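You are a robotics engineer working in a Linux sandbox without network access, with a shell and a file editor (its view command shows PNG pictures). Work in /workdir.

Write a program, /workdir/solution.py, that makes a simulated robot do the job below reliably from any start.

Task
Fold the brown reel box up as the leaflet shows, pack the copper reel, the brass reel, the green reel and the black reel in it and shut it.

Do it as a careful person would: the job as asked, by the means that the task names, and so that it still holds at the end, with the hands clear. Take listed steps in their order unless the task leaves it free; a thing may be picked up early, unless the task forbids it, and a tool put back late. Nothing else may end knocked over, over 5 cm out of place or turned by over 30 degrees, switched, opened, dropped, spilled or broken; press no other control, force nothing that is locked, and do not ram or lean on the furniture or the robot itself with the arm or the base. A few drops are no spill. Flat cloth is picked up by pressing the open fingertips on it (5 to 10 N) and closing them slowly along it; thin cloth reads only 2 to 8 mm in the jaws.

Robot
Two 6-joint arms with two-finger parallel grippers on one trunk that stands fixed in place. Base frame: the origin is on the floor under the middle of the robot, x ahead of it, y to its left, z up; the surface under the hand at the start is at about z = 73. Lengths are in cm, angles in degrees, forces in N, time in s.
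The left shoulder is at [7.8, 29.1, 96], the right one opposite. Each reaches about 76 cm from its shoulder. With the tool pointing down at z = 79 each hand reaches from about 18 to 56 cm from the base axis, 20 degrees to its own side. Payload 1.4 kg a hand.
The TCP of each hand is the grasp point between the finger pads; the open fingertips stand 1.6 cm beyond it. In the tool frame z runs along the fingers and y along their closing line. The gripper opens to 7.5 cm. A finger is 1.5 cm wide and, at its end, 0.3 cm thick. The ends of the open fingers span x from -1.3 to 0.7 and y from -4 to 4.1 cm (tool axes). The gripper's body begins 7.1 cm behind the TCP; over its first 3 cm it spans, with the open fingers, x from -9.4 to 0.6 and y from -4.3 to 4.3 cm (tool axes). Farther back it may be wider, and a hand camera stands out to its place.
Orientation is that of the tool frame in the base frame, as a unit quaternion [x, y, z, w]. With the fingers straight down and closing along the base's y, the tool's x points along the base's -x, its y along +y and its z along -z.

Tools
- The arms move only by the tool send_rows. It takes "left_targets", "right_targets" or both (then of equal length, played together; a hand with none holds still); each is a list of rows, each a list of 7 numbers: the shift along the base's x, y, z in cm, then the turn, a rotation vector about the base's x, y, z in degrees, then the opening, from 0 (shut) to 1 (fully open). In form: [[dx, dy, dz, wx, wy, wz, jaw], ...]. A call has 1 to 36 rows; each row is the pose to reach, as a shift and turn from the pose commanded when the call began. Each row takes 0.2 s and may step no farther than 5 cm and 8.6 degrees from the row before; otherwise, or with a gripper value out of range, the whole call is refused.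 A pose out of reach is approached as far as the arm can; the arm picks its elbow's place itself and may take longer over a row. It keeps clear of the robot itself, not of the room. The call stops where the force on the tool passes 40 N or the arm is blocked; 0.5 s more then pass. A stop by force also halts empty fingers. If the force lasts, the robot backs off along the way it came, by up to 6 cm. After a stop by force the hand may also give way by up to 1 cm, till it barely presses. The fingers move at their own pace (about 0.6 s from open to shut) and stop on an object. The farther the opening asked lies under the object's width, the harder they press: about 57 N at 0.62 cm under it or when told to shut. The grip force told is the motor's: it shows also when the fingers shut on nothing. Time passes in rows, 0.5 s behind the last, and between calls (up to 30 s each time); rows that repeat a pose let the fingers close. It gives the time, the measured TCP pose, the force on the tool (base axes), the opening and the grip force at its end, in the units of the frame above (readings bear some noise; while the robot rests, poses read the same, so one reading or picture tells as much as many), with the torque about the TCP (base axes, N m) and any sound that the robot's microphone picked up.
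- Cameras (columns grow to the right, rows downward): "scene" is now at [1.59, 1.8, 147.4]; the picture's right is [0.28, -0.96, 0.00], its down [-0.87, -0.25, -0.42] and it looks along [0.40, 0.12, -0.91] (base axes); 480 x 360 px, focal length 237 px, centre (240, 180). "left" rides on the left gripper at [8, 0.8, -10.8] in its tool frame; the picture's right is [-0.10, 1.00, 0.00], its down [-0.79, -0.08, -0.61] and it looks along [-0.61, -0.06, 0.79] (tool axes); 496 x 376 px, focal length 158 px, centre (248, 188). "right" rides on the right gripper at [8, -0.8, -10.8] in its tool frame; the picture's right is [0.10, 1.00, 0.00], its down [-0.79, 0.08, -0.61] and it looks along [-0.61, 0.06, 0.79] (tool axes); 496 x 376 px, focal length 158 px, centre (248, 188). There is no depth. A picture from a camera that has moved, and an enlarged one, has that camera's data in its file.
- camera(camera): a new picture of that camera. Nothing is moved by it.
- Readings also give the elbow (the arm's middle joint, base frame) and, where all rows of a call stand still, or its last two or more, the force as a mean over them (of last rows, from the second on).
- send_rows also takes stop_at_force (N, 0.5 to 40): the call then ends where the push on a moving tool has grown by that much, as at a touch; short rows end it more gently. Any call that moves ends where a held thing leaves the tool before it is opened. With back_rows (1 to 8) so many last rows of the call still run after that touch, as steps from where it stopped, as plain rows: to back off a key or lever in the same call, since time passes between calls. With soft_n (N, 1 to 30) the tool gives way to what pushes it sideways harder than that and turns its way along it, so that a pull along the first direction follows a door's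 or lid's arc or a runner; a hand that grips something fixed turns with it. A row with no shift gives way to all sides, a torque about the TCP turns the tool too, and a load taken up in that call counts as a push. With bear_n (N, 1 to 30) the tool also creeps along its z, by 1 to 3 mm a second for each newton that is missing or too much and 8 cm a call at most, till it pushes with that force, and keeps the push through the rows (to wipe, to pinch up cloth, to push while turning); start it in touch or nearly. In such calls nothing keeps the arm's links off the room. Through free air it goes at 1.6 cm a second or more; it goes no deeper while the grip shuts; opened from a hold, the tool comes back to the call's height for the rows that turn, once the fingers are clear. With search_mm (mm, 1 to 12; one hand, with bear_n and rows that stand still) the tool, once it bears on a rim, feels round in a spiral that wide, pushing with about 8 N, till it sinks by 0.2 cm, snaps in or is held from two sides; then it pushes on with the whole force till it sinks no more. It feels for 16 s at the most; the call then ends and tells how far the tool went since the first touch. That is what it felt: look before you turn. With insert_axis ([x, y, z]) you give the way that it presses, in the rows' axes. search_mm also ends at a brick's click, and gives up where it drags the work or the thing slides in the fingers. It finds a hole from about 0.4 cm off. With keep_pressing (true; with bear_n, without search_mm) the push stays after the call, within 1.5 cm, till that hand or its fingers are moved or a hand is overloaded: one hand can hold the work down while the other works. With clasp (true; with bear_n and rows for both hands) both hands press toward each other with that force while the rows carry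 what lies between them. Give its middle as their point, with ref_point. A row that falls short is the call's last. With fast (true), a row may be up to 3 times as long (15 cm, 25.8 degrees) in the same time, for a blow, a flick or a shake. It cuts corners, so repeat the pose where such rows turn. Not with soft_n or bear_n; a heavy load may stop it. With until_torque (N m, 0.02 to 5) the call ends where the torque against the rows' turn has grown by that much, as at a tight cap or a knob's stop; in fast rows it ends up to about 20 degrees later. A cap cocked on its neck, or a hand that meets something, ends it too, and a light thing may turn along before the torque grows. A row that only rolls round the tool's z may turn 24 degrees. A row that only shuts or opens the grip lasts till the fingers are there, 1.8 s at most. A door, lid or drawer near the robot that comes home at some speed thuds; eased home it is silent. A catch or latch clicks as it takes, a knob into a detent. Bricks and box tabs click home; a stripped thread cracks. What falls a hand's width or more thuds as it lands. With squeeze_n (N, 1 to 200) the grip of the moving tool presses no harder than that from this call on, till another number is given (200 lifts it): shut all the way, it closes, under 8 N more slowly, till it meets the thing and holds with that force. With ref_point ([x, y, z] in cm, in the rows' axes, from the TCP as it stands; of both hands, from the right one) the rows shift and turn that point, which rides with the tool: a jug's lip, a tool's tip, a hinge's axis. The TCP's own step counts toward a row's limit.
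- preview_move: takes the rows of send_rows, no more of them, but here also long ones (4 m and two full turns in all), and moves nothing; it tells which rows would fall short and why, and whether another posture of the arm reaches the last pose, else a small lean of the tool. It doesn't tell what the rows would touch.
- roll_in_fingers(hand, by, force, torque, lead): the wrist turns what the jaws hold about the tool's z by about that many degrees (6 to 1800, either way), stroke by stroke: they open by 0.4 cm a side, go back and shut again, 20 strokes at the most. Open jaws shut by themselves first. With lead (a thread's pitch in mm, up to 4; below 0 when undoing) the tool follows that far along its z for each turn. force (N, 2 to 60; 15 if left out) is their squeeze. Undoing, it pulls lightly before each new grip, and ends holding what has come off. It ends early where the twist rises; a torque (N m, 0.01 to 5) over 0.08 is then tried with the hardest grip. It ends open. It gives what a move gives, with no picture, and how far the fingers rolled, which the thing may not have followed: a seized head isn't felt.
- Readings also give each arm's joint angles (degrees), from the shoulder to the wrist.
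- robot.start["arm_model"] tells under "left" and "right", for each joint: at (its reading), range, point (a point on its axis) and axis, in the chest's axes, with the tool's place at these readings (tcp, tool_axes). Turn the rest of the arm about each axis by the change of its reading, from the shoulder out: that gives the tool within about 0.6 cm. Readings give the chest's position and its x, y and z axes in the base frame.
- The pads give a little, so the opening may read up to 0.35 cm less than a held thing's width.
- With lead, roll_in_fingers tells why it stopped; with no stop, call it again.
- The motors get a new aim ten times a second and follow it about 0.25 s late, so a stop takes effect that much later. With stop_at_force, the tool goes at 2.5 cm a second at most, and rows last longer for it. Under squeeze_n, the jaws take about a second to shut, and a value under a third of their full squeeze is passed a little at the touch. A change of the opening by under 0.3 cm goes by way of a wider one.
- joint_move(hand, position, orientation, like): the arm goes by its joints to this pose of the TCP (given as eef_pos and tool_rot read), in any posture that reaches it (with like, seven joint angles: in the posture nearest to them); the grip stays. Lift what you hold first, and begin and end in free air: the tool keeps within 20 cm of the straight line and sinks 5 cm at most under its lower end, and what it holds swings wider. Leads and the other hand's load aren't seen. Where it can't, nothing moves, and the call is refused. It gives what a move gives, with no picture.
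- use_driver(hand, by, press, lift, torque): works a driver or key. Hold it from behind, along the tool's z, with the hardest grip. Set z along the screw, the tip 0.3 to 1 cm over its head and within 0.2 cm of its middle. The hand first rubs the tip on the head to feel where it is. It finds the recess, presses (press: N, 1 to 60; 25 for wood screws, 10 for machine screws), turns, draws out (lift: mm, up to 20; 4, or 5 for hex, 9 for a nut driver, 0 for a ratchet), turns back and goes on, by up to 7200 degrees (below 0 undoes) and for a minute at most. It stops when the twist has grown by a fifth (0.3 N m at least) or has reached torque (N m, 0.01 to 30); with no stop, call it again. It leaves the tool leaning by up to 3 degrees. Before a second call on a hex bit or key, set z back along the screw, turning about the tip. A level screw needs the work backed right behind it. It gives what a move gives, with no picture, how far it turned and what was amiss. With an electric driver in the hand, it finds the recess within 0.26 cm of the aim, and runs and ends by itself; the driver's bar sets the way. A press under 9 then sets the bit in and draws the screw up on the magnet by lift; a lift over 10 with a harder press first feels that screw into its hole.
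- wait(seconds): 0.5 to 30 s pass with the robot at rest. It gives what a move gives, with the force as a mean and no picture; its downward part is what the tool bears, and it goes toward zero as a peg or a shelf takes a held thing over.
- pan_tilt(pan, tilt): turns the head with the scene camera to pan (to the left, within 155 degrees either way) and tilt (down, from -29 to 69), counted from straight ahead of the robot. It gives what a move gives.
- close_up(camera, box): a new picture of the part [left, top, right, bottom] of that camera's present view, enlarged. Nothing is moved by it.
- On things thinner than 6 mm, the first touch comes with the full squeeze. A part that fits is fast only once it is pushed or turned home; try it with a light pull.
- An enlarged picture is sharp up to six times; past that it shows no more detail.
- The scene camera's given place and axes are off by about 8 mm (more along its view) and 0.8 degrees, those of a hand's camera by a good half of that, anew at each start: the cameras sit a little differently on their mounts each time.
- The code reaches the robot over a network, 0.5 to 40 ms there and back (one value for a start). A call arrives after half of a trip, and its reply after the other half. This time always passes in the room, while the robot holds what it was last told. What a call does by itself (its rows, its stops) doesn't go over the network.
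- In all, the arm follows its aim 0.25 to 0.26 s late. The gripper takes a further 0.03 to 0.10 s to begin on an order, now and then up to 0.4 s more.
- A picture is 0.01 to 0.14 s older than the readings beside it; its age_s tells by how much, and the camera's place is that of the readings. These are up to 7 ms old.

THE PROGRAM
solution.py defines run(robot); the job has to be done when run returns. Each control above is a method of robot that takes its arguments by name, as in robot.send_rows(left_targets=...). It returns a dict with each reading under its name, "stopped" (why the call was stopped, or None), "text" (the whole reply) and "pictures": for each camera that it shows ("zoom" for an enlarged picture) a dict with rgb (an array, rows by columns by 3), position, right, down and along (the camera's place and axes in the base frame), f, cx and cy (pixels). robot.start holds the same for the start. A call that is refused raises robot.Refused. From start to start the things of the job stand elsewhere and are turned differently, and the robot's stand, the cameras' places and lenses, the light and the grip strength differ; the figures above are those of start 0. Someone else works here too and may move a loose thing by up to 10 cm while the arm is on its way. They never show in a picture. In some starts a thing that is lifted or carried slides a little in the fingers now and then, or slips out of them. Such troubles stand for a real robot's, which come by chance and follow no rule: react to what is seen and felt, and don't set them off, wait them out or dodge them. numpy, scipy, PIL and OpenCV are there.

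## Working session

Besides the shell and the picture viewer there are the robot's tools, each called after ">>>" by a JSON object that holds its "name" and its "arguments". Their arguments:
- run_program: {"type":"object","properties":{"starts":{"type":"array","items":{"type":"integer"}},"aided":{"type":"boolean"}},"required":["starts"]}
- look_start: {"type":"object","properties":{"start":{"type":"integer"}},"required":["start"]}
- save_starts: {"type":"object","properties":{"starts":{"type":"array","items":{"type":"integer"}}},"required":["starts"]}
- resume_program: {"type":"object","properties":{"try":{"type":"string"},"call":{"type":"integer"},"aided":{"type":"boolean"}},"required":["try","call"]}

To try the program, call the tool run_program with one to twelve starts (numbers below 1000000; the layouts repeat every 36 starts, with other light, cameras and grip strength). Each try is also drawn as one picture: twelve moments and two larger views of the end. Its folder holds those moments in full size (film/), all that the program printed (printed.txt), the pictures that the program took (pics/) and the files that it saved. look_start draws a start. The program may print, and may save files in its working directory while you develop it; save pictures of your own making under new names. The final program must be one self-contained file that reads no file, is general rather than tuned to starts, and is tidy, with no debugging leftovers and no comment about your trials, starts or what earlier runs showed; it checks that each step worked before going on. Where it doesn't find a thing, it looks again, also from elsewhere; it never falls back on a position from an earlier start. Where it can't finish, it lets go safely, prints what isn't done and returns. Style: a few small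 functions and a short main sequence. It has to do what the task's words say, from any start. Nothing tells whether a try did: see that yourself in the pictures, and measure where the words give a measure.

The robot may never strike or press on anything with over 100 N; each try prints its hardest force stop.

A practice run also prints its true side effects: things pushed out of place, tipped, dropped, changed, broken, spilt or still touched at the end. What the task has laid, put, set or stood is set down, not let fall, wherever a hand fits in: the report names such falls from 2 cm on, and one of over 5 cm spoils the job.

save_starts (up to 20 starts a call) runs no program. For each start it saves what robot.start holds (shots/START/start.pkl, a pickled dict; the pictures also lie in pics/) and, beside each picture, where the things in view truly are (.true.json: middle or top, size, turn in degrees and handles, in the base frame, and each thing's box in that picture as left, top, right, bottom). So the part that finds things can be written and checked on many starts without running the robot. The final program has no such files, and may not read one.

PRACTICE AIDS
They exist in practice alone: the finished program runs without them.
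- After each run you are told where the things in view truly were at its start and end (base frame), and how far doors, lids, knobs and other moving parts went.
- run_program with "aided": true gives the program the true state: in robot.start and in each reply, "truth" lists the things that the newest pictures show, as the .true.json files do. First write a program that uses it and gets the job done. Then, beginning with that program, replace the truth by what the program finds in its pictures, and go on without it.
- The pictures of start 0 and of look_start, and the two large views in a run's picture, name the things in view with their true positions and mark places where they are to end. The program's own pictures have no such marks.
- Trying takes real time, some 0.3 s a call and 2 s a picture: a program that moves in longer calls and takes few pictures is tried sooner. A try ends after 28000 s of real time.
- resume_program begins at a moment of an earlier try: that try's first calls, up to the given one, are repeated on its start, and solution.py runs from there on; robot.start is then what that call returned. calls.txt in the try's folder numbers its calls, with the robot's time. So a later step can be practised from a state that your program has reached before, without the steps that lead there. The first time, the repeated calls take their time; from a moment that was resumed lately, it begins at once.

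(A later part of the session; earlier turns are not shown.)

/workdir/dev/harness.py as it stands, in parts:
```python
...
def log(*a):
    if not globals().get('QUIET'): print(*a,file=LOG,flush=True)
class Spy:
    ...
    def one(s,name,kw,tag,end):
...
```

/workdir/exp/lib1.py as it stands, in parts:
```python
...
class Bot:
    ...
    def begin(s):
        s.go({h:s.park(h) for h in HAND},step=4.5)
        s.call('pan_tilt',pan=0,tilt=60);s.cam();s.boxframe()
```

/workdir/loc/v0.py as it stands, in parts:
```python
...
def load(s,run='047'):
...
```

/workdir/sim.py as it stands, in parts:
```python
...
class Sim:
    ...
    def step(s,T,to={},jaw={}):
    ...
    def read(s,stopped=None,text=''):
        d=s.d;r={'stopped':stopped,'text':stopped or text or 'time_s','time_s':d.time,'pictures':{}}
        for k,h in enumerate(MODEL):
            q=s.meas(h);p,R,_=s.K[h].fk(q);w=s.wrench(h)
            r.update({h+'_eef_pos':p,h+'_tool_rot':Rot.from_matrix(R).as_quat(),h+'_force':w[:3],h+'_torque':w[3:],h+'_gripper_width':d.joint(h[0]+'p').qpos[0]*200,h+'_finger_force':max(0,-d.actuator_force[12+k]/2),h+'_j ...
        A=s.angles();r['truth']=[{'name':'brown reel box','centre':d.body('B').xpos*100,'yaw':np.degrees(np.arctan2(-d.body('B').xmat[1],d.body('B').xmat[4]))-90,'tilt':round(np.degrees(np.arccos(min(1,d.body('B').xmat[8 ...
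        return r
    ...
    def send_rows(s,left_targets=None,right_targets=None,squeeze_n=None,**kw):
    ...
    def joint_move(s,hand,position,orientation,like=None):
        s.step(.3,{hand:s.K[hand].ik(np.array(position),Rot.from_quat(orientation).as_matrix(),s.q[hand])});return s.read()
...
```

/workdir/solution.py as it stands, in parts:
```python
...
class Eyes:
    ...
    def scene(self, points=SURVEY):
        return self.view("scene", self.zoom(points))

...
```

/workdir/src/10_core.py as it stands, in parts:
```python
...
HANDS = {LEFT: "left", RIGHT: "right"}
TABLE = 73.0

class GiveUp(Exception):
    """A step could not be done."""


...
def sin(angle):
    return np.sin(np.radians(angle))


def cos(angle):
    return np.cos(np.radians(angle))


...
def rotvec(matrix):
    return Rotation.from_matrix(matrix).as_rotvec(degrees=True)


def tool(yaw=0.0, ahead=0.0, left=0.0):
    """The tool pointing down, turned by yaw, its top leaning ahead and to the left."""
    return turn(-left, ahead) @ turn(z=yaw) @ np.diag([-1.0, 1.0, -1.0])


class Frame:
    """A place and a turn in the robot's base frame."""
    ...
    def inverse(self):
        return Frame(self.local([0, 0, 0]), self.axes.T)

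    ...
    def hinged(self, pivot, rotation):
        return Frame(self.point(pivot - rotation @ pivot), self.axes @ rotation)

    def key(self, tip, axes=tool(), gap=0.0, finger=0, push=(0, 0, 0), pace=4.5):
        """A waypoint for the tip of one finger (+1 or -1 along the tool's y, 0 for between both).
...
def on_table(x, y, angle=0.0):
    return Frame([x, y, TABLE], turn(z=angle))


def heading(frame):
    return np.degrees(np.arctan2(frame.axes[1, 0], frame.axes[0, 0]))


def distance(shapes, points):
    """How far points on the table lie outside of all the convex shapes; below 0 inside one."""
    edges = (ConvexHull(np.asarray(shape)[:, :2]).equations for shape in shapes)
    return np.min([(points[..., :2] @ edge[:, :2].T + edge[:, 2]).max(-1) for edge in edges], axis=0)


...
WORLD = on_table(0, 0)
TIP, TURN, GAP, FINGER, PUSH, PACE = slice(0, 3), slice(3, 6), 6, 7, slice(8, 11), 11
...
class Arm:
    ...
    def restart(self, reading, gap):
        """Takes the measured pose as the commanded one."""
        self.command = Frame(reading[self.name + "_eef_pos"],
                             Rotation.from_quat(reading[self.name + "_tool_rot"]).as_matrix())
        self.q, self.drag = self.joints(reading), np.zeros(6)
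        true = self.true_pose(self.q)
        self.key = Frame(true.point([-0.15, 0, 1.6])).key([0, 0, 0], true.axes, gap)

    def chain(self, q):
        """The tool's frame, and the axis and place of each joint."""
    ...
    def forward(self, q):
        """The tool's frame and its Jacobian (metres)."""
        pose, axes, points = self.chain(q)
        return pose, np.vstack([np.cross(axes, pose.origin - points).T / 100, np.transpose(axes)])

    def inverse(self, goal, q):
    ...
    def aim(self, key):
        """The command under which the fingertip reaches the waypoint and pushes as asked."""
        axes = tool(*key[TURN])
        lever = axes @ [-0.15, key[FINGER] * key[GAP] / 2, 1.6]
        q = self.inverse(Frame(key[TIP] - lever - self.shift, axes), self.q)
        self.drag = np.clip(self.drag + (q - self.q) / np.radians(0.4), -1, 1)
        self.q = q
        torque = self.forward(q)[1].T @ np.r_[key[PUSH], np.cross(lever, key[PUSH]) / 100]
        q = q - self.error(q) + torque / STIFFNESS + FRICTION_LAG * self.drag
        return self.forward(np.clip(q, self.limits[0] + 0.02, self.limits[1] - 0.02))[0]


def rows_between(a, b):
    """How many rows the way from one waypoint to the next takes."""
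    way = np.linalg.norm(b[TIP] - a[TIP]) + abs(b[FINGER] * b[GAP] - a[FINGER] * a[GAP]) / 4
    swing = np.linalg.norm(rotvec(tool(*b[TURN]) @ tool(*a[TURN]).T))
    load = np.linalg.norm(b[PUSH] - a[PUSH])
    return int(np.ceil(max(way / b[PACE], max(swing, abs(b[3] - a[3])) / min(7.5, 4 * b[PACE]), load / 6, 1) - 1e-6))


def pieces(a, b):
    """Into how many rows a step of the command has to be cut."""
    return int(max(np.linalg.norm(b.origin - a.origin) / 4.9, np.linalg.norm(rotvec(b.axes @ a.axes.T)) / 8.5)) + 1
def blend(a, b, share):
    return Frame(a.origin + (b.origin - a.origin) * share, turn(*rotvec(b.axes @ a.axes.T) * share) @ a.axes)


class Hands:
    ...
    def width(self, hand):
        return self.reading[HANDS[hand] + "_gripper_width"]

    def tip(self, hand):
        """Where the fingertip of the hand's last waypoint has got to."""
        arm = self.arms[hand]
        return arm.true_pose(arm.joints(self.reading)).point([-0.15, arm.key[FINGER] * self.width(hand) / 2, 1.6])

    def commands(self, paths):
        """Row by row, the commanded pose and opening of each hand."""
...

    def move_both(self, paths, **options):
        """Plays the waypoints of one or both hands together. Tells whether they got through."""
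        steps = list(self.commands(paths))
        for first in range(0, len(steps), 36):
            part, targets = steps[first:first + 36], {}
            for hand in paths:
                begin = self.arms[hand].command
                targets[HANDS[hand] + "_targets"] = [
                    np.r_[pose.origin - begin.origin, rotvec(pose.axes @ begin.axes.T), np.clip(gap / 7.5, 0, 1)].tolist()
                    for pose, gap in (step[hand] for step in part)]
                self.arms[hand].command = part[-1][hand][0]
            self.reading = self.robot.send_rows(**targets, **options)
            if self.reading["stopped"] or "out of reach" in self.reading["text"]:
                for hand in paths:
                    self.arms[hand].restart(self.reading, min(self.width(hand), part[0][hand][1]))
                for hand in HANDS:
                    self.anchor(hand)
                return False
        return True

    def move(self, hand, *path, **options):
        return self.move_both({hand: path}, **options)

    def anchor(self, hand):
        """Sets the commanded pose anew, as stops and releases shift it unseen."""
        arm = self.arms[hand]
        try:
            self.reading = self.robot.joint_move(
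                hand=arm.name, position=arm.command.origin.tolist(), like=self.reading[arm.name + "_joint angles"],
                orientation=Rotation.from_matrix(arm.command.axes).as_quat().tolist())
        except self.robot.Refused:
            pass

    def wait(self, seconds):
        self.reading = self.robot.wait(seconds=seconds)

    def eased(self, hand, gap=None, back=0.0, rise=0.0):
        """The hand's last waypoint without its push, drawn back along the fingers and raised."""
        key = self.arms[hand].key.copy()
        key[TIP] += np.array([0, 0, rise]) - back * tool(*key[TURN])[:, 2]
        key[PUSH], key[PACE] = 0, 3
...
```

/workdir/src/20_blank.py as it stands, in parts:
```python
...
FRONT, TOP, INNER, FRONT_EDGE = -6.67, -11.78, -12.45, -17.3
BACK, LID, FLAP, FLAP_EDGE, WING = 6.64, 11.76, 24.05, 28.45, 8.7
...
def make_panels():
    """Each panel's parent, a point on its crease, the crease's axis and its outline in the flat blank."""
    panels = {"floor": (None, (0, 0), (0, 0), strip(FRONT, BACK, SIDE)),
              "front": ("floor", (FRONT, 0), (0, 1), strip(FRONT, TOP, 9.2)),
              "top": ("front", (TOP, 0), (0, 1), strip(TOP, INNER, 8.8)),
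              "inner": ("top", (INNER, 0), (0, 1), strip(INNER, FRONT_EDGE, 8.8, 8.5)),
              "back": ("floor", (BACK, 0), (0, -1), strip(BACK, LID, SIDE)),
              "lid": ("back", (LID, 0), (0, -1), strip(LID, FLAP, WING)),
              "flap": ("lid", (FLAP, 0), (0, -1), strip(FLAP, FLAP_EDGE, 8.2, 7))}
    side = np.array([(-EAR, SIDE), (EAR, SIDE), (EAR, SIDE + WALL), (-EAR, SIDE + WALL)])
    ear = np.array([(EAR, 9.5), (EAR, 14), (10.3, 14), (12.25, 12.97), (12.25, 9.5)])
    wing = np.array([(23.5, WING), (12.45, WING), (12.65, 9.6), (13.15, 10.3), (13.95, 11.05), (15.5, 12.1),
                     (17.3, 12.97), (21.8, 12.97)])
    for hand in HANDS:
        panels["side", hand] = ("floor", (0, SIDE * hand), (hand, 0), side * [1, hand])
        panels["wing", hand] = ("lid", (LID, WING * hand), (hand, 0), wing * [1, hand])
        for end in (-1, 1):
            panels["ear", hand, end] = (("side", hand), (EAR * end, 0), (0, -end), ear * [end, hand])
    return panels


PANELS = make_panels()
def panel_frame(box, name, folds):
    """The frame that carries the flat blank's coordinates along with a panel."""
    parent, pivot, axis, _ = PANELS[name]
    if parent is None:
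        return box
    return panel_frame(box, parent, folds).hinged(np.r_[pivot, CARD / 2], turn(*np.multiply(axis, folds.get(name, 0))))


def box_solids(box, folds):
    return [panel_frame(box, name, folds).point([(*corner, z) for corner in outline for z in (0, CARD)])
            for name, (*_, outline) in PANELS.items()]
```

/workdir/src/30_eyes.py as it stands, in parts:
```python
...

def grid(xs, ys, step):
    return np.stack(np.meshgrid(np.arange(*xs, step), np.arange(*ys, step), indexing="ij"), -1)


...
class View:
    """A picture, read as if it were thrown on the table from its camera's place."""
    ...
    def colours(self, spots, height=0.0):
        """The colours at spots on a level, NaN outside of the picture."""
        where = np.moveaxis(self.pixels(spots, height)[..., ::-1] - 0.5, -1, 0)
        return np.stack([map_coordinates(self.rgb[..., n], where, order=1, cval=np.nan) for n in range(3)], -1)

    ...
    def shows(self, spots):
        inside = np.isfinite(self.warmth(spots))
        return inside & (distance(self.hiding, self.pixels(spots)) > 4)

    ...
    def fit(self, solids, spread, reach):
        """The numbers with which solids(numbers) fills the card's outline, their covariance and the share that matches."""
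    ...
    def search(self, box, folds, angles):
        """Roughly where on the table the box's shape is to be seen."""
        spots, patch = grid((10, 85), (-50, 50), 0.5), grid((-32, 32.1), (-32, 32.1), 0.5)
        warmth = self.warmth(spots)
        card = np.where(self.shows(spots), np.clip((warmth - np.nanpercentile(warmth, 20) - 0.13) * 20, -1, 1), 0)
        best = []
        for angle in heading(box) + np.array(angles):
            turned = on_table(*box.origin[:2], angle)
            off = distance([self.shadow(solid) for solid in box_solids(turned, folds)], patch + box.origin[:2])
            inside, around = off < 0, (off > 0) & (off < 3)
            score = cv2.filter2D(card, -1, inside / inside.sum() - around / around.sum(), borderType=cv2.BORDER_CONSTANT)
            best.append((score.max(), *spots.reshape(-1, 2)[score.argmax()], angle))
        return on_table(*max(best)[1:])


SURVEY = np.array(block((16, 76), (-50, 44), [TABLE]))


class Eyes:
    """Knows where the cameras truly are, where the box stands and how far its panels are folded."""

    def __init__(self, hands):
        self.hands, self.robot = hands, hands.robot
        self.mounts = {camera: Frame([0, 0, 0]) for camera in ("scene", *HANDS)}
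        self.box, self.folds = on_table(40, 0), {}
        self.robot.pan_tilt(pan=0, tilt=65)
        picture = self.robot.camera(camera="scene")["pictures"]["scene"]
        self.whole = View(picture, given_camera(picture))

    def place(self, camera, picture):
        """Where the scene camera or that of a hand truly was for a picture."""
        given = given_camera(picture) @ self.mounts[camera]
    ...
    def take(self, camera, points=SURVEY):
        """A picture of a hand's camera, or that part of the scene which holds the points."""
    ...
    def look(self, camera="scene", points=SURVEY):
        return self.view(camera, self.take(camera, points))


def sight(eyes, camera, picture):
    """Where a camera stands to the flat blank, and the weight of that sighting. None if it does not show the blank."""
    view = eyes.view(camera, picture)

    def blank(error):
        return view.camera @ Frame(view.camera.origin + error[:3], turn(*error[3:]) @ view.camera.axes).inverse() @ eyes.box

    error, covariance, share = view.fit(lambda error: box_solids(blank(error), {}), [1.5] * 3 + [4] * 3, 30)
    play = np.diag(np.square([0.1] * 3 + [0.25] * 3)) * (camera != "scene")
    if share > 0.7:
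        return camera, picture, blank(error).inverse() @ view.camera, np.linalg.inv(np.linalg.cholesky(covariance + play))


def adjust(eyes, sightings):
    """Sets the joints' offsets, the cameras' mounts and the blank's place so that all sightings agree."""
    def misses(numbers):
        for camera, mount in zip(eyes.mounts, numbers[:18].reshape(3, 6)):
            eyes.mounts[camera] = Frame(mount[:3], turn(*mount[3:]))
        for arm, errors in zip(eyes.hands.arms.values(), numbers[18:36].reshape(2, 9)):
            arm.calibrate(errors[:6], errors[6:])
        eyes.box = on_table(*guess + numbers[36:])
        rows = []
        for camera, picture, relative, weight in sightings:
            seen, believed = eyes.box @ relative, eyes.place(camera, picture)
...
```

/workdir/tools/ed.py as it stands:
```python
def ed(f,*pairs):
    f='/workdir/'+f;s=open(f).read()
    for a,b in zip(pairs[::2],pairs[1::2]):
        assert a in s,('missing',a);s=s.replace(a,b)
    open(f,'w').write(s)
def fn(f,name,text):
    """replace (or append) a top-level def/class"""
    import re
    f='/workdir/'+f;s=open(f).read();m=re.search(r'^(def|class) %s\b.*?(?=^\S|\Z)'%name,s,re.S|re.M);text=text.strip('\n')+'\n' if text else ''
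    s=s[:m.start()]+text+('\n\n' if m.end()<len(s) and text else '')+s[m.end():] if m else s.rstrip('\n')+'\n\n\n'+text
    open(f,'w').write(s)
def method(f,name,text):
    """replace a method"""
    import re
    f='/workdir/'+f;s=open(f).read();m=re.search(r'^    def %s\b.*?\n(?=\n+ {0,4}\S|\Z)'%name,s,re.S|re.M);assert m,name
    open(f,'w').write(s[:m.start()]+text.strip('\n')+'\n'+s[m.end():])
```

View /workdir/pics/m.png

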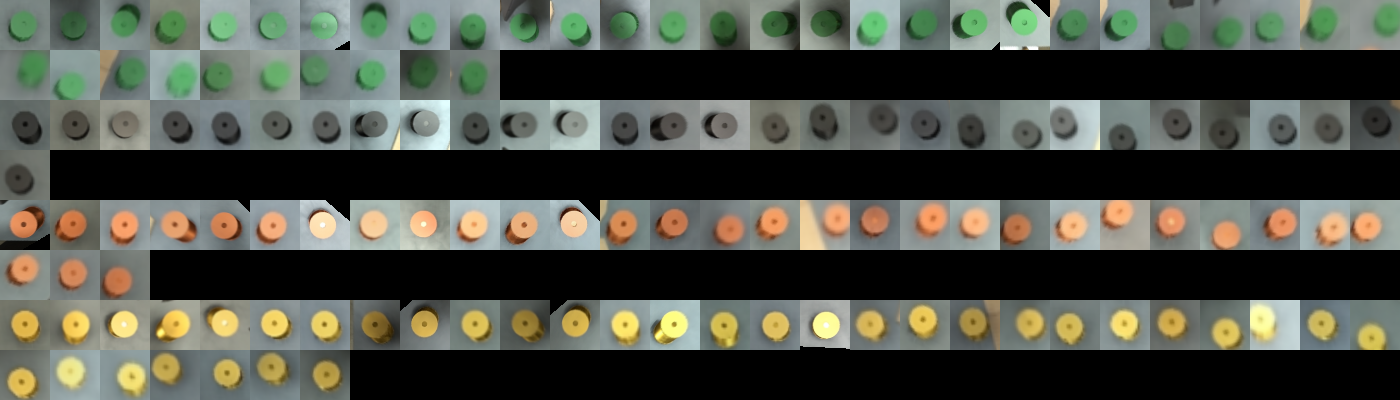

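```bash
cd /workdir && PYTHONPATH=tools python3 - <<'E'
from ed import *
ed('src/30_eyes.py','''        return on_table(*max(best)[1:])
''','''        return on_table(*max(best)[1:])

    def reels(self, area):
        """The reels within the bounds of some points: round tops of the right size, told apart by their tint."""
        spots = grid(*np.c_[area.min(0) - 3, area.max(0) + 3][:2], 0.2)
        shade = np.log(self.colours(spots, REEL_HEIGHT) + 10)
        inner, outer = ([np.roll(shade, -np.round(way * radius / 0.2).astype(int), (0, 1)) for way in RING] for radius in (2.0, 2.8))
        contrast = np.nan_to_num([np.linalg.norm(a - b, axis=-1) for a, b in zip(inner, outer)])
        roundness = cv2.GaussianBlur(np.sort(contrast, axis=0)[1:5].mean(0), (0, 0), 1)
        found = {}
        for peak in map(tuple, np.argwhere((roundness > 0.07) & (roundness == cv2.dilate(roundness, np.ones((31, 31)))))):
            top = np.array([layer[peak] for layer in inner])
            tint, mottle = -np.diff(np.median(top, axis=0)), np.linalg.norm(top.std(0))
            off, name = min((np.linalg.norm(tint - reel), name) for name, reel in REELS.items())
            merit = roundness[peak] / (mottle + 0.05) * np.exp(-(off / 0.3) ** 2)
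            if self.shows(spots[peak][None])[0] and merit > found.get(name, [0.1])[0]:
                found[name] = merit, spots[peak]
        return found
''','''def grid(''','''REELS = {"copper": (0.36, 0.35), "brass": (0.13, 0.7), "green": (-0.5, 0.43), "black": (-0.02, 0.04)}  # log red/green, green/blue
REEL_RADIUS, REEL_HEIGHT = 2.4, 2.0
RING = np.array([(cos(angle), sin(angle)) for angle in range(0, 360, 20)])


def grid(''')
E
cat > loc/r2.py <<'E'
exec(open('/workdir/loc/v0.py').read())
V=pickle.load(open('/tmp/V.pkl','rb'));ok={};bad=[];t=time.time()
for s,c,p,pl,so,T in V:
    v=View(p,Frame(*pl),so);area=SURVEY if c not in HANDS else pl[0]+pl[1][:,2]*10+[[-16,-16,0],[16,16,0]];t=time.time();F=v.reels(area);t=time.time()-t;kind=c if c not in HANDS else 'hand'
    for k in REELS:
        if k in F and k in T and np.linalg.norm(F[k][1]-T[k])<(4 if c=='start' else 1.5): ok.setdefault((kind,k),[]).append([F[k][0],np.linalg.norm(F[k][1]-T[k])])
        else:
            if k in F: bad.append((round(float(F[k][0]),2),s,c,k,F[k][1].round().tolist()))
            if k in T and v.shows(T[k]+RING*3).all() and (T[k]>area.min(0)[:2]).all() and (T[k]<area.max(0)[:2]).all(): print('miss',s,c,k,T[k])
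for k in sorted(ok): a=np.array(ok[k]);print(k,len(a),np.sort(a[:,0])[:3],'%.2f'%np.median(a[:,0]),'err %.2f %.2f'%(np.median(a[:,1]),a[:,1].max()))
print(sorted(bad,key=lambda b:-b[0])[:12],t)
E
python3 loc/r2.py
```

```text
miss 12 -1 copper [ 41.61 -28.3 ]
miss 16 start brass [57.4 14.5]
('hand', 'black') 15 [0.73 1.04 1.26] 2.57 err 0.26 0.76
('hand', 'brass') 13 [1.72 1.86 2.01] 3.15 err 0.20 0.49
('hand', 'copper') 8 [1.67 2.02 2.35] 3.23 err 0.19 0.51
('hand', 'green') 20 [0.14 0.33 0.48] 1.68 err 0.31 0.92
('scene', 'black') 8 [3.16 4.48 4.95] 5.96 err 0.15 0.36
('scene', 'brass') 8 [3.19 3.83 4.76] 4.96 err 0.15 0.30
('scene', 'copper') 8 [0.49 2.54 2.55] 3.30 err 0.29 0.65
('scene', 'green') 8 [2.15 2.3  2.62] 2.93 err 0.27 0.42
('start', 'black') 16 [1.59 1.92 1.98] 3.05 err 1.15 2.35
('start', 'brass') 24 [1.   1.15 1.17] 3.07 err 0.95 2.57
('start', 'copper') 26 [0.88 0.92 1.17] 2.07 err 1.11 2.73
('start', 'green') 20 [0.77 0.77 0.8 ] 1.02 err 1.43 2.53
[(2.14, 12, -1, 'black', [41.0, -28.0]), (0.94, 0, -1, 'black', [37.0, -16.0]), (0.88, 8, 'start', 'black', [34.0, -50.0]), (0.73, 0, 1, 'black', [42.0, 22.0]), (0.72, 4, -1, 'black', [40.0, -19.0]), (0.69, 0, 1, 'black', [37.0, 25.0]), (0.69, 0, -1, 'black', [40.0, -20.0]), (0.66, 21, 'start', 'black', [77.0, -21.0]), (0.65, 4, -1, 'black', [36.0, -16.0]), (0.63, 4, -1, 'black', [31.0, -16.0]), (0.6, 12, -1, 'black', [35.0, -15.0]), (0.51, 25, 'start', 'black', [42.0, -16.0])] 0.11800885200500488
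```

```bash
cd /workdir && cp -r src /tmp/src_047 && PYTHONPATH=tools python3 - <<'E'
from ed import *
F='src/10_core.py'
ed(F,'''class GiveUp(Exception):
    """A step could not be done."""
''','''class Missed(Exception):
    """A step did not work."""


def require(condition, trouble):
    if not condition:
        raise Missed(trouble)
''')
fn(F,'distance','''def distance(shapes, points):
    """How far points, flat or in space, lie outside of all the convex shapes; below 0 inside one."""
    faces = (ConvexHull(np.asarray(shape)[:, :points.shape[-1]]).equations for shape in shapes)
    return np.min([(points @ face[:, :-1].T + face[:, -1]).max(-1) for face in faces], axis=0)
''')
method(F,'move_both','''    def move_both(self, paths, **options):
        """Plays the waypoints of one or both hands together."""
        steps = list(self.commands(paths))
        for first in range(0, len(steps), 36):
            part = steps[first:first + 36]
            targets = {HANDS[hand] + "_targets": self.arms[hand].rows([step[hand] for step in part]) for hand in paths}
            try:
                self.reading = self.robot.send_rows(**targets, **options)
                trouble = self.reading["stopped"]
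            except self.robot.Refused as refusal:
                trouble = str(refusal)
            if trouble:
                for hand in HANDS:
                    self.settle(hand)
                raise Missed(trouble)
            for hand in paths if "out of reach" in self.reading["text"] else ():
                if not self.anchor(hand):
                    self.settle(hand)
''')
method(F,'anchor','''    def anchor(self, hand):
        """Sets the commanded pose anew, as stops and releases shift it unseen. Tells whether that worked."""
        arm = self.arms[hand]
        try:
            self.reading = self.robot.joint_move(
                hand=arm.name, position=arm.command.origin.tolist(), like=self.reading[arm.name + "_joint angles"],
                orientation=Rotation.from_matrix(arm.command.axes).as_quat().tolist())
        except self.robot.Refused:
            return False
        return True

    def settle(self, hand):
        """Lets the hand rest where it has got to."""
        arm = self.arms[hand]
        arm.restart(self.reading, self.width(hand) * (self.reading[arm.name + "_finger_force"] < 3))
        self.anchor(hand)
''')
ed(F,'''        return self.forward(np.clip(q, self.limits[0] + 0.02, self.limits[1] - 0.02))[0]
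''','''        return self.forward(np.clip(q, self.limits[0] + 0.02, self.limits[1] - 0.02))[0]

    def reaches(self, pose):
        q = self.inverse(pose, self.inverse(blend(self.chain(self.home)[0], pose, 0.5), self.home))
        spare = min(*(q - self.limits[0]), *(self.limits[1] - q), q[2] - 0.4)
        return np.linalg.norm(self.chain(q)[0].origin - pose.origin) < 0.1 and spare > 0.12

    def rows(self, steps):
        """The commanded poses and openings as rows for the robot."""
        begin, self.command = self.command, steps[-1][0]
        return [np.r_[pose.origin - begin.origin, rotvec(pose.axes @ begin.axes.T), np.clip(gap / 7.5, 0, 1)].tolist()
                for pose, gap in steps]
''','''    def tip(self, hand):''','''    def holds(self, hand, thickness):
        return thickness * 0.8 - 0.15 < self.width(hand) < thickness + 0.3

    def tip(self, hand):''')
fn(F,'parked','')
open(F,'a').write('')
s=open(F).read().rstrip('\n')+'''

    def let_go(self, hand, gap, back):
        """Opens the jaws and draws the hand back along its fingers."""
        self.move(hand, self.eased(hand), *[self.eased(hand, gap)] * 2, self.eased(hand, gap, back), squeeze_n=200)
        self.anchor(hand)

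    def withdraw(self, aside=30):
        """Both hands let go, back out and go to their sides."""
        for hand, arm in self.arms.items():
            if arm.key[GAP] < self.width(hand) - 0.08:
                self.let_go(hand, self.width(hand) + 2, 6)
        low = {hand: np.clip(TABLE + 17 - arm.key[2], 0, 9) for hand, arm in self.arms.items()}
        self.move_both({hand: [self.eased(hand), self.eased(hand, back=low[hand] / 2), self.eased(hand, back=low[hand] / 2, rise=low[hand] / 2),
                               WORLD.key([29, aside * hand, 18], gap=7.5)] for hand in HANDS}, squeeze_n=200)
'''
open(F,'w').write(s)

F='src/20_blank.py'
ed(F,'(None, (0, 0), (0, 0), strip','(None, (BACK, 0), (0, 1), strip','''    if parent is None:
        return box
    return panel_frame(box, parent, folds).hinged(''','''    base = panel_frame(box, parent, folds) if parent else box
    return base.hinged(''')

F='src/30_eyes.py'
ed(F,'np.clip((warmth - np.nanpercentile(warmth, 20) - 0.13) * 20, -1, 1)','np.clip((warmth - np.nanpercentile(warmth, 20)) / 0.08 - 1, -1, 1)')
method(F,'reels','''    def reels(self, area):
        """The round tops of a reel's size within the bounds of some points: how sure, which reel by its tint, and where."""
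        spots = grid(*np.c_[area.min(0) - 3, area.max(0) + 3][:2], 0.2)
        shade = np.log(self.colours(spots, REEL_HEIGHT) + 10)
        inner, outer = ([np.roll(shade, -np.round(way * radius / 0.2).astype(int), (0, 1)) for way in RING] for radius in (2.0, 2.8))
        contrast = np.nan_to_num([np.linalg.norm(a - b, axis=-1) for a, b in zip(inner, outer)])
        roundness = cv2.GaussianBlur(np.sort(contrast, axis=0)[1:5].mean(0), (0, 0), 1)
        for peak in map(tuple, np.argwhere((roundness > 0.07) & (roundness == cv2.dilate(roundness, np.ones((27, 27)))))):
            top = np.array([layer[peak] for layer in inner])
            off, name = min((np.linalg.norm(np.diff(np.median(top, axis=0)) + tint), name) for name, tint in TINTS.items())
            merit = roundness[peak] / (np.linalg.norm(top.std(0)) + 0.05) * np.exp(-(off / 0.35) ** 2)
            if merit > (1 if name == "black" else 0.3) and self.shows(spots[peak][None])[0]:
                yield merit, name, spots[peak]

    def bare(self, spots, sample):
        """How far the table is bare round each spot of a grid; the sample marks spots that show its colour."""
        shade = np.log(self.colours(spots) + 10)
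        shade -= np.nanmedian(shade[sample], axis=0)
        plain = (np.ptp(shade, axis=-1) < 0.12) & (abs(shade.mean(-1)) < 0.35) & self.shows(spots)
        return cv2.distanceTransform(cv2.medianBlur(np.pad(plain, 2).astype(np.uint8), 3), cv2.DIST_L2, 5)[2:-2, 2:-2] * np.ptp(spots[:2, 0, 0])
''')
ed(F,'REELS = {"copper"','TINTS = {"copper"','''        return self.view(camera, self.take(camera, points))
''','''        return self.view(camera, self.take(camera, points))

    def match(self, view, box, guess):
        """The share of the outline that matches, the box and its folds, starting from a place and guessed folds."""
        def state(numbers):
            folds = {name: angle + more for (name, angle), more in zip(loose.items(), numbers[3:])}
            return on_table(*box.origin[:2] + numbers[:2], heading(box) + numbers[2]), {**self.folds, **folds}

        loose = {**{name: self.folds[name] for name in ("back", "lid", "flap") if self.folds[name]}, **guess}
        numbers, _, share = view.fit(lambda numbers: box_solids(*state(numbers)), [1.5, 1.5, 5] + [8] * len(loose), 24)
        return share, *state(numbers)

    def locate(self, *guesses):
        """Finds the box anew. Each guess tells which folds may have changed, and to about what."""
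        guesses = guesses or [{}]
        outline = np.vstack([solid for guess in guesses for solid in box_solids(self.box, {**self.folds, **guess})])
        view = self.look("scene", np.r_[outline + [3, 3, 0], outline - [3, 3, 0]])
        matches = [self.match(view, self.box, guess) for guess in guesses]
        if max(match[0] for match in matches) < 0.7:
            view = self.look()
            matches += [self.match(view, view.search(self.box, {**self.folds, **guess}, range(-48, 49, 8)), guess) for guess in guesses]
        share, box, folds = max(matches, key=lambda match: match[0])
        require(share > 0.5, "the box is not to be seen as it should be")
        self.box, self.folds = box, folds
        return box
''','self.box, self.folds = on_table(40, 0), {}','self.box, self.folds = on_table(40, 0), dict.fromkeys(PANELS, 0)')
s=open(F).read().rstrip('\n')+'''


VIEWPOINTS = [((33, 15, 12), 5, -10, 5), ((42, 13, 10), -10, 12, 42), ((36, 16, 7), -85, -28, 8),
              ((45, 16, 6), -128, -28, 28), ((38, 18, 11), -130, 10, 12)]


def measure(hands, eyes):
    """Finds the flat blank and uses it as a gauge for the cameras and the arms."""
    hands.withdraw(50)
    eyes.box = eyes.look().search(eyes.box, {}, range(0, 360, 8))
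    pictures = [("scene", eyes.take("scene", np.vstack(box_solids(eyes.box, {}))))]
    line = on_table(0, (eyes.box @ MIDDLE).origin[1] * 0.7)
    for (x, y, z), yaw, ahead, outward in VIEWPOINTS:
        hands.move_both({hand: [line.key([x, y * hand, z], tool(yaw * hand, ahead, outward * hand), 7.5)] * 2 for hand in HANDS})
        pictures += [(hand, eyes.take(hand)) for hand in HANDS]
    for _ in range(2):
        sightings = list(filter(None, (sight(eyes, *picture) for picture in pictures)))
        require({camera for camera, *_ in sightings} == set(eyes.mounts), "a camera does not show the blank")
        adjust(eyes, sightings)
    hands.withdraw(50)
    require(np.linalg.norm(eyes.box.origin - eyes.locate().origin) < 0.4, "the blank has moved meanwhile")
'''
open(F,'w').write(s)
ed('src/20_blank.py','''8.7

''','''8.7
MIDDLE = Frame([(FRONT_EDGE + FLAP_EDGE) / 2, 0, 0])

''')
E
sed -i "s/GiveUp/Missed/g" dev/harness.py mc.py; cat > loc/s1.py <<'E'
exec(open('/workdir/loc/v0.py').read())
import json
V=pickle.load(open('/tmp/V.pkl','rb'));out=[]
for s,c,p,pl,so,T in V:
    if c in HANDS: continue
    b=[t for t in json.load(open(glob.glob(f'/workdir/shots/{s}/pics/*scene.true.json')[0]))['things'] if t['name']=='brown reel box'][0]
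    for gain in (1,1.45,.4)[:1+2*(c=='scene')]:
        v=View({**p,'rgb':np.clip(p['rgb']*float(gain),0,255)},Frame(*pl),so);e=pose(v.search(on_table(40,0),{},range(0,360,8)))-[*b['centre'][:2],b['yaw']+90]
        if (abs(e)>[3,3,6]).any(): print(s,c,gain,e)
    if c=='scene':
        v=View(p,Frame(*pl),so);sp=grid((18,70),(-48,46),.5);d=distance(box_solids(on_table(*b['centre'][:2],b['yaw']+90),{}),sp);B=v.bare(sp,(d>1)&(d<4));im=np.nan_to_num(v.colours(sp));im[B>3.4]*=[.6,1.3,.6];im[B==0]*=[1,.7,.7];out.append(np.clip(im,0,255).astype('u1')[::-1,::-1])
cv2.imwrite('/workdir/pics/m.png',cv2.resize(np.vstack([np.hstack(out[:4]),np.hstack(out[4:])])[...,::-1],None,fx=1.7,fy=1.7))
E
python3 loc/s1.py
```

```text
16 scene 1.45 [   5.3   42.9 -156. ]
29 start 1 [ 0.6 -0.7 -8. ]
```

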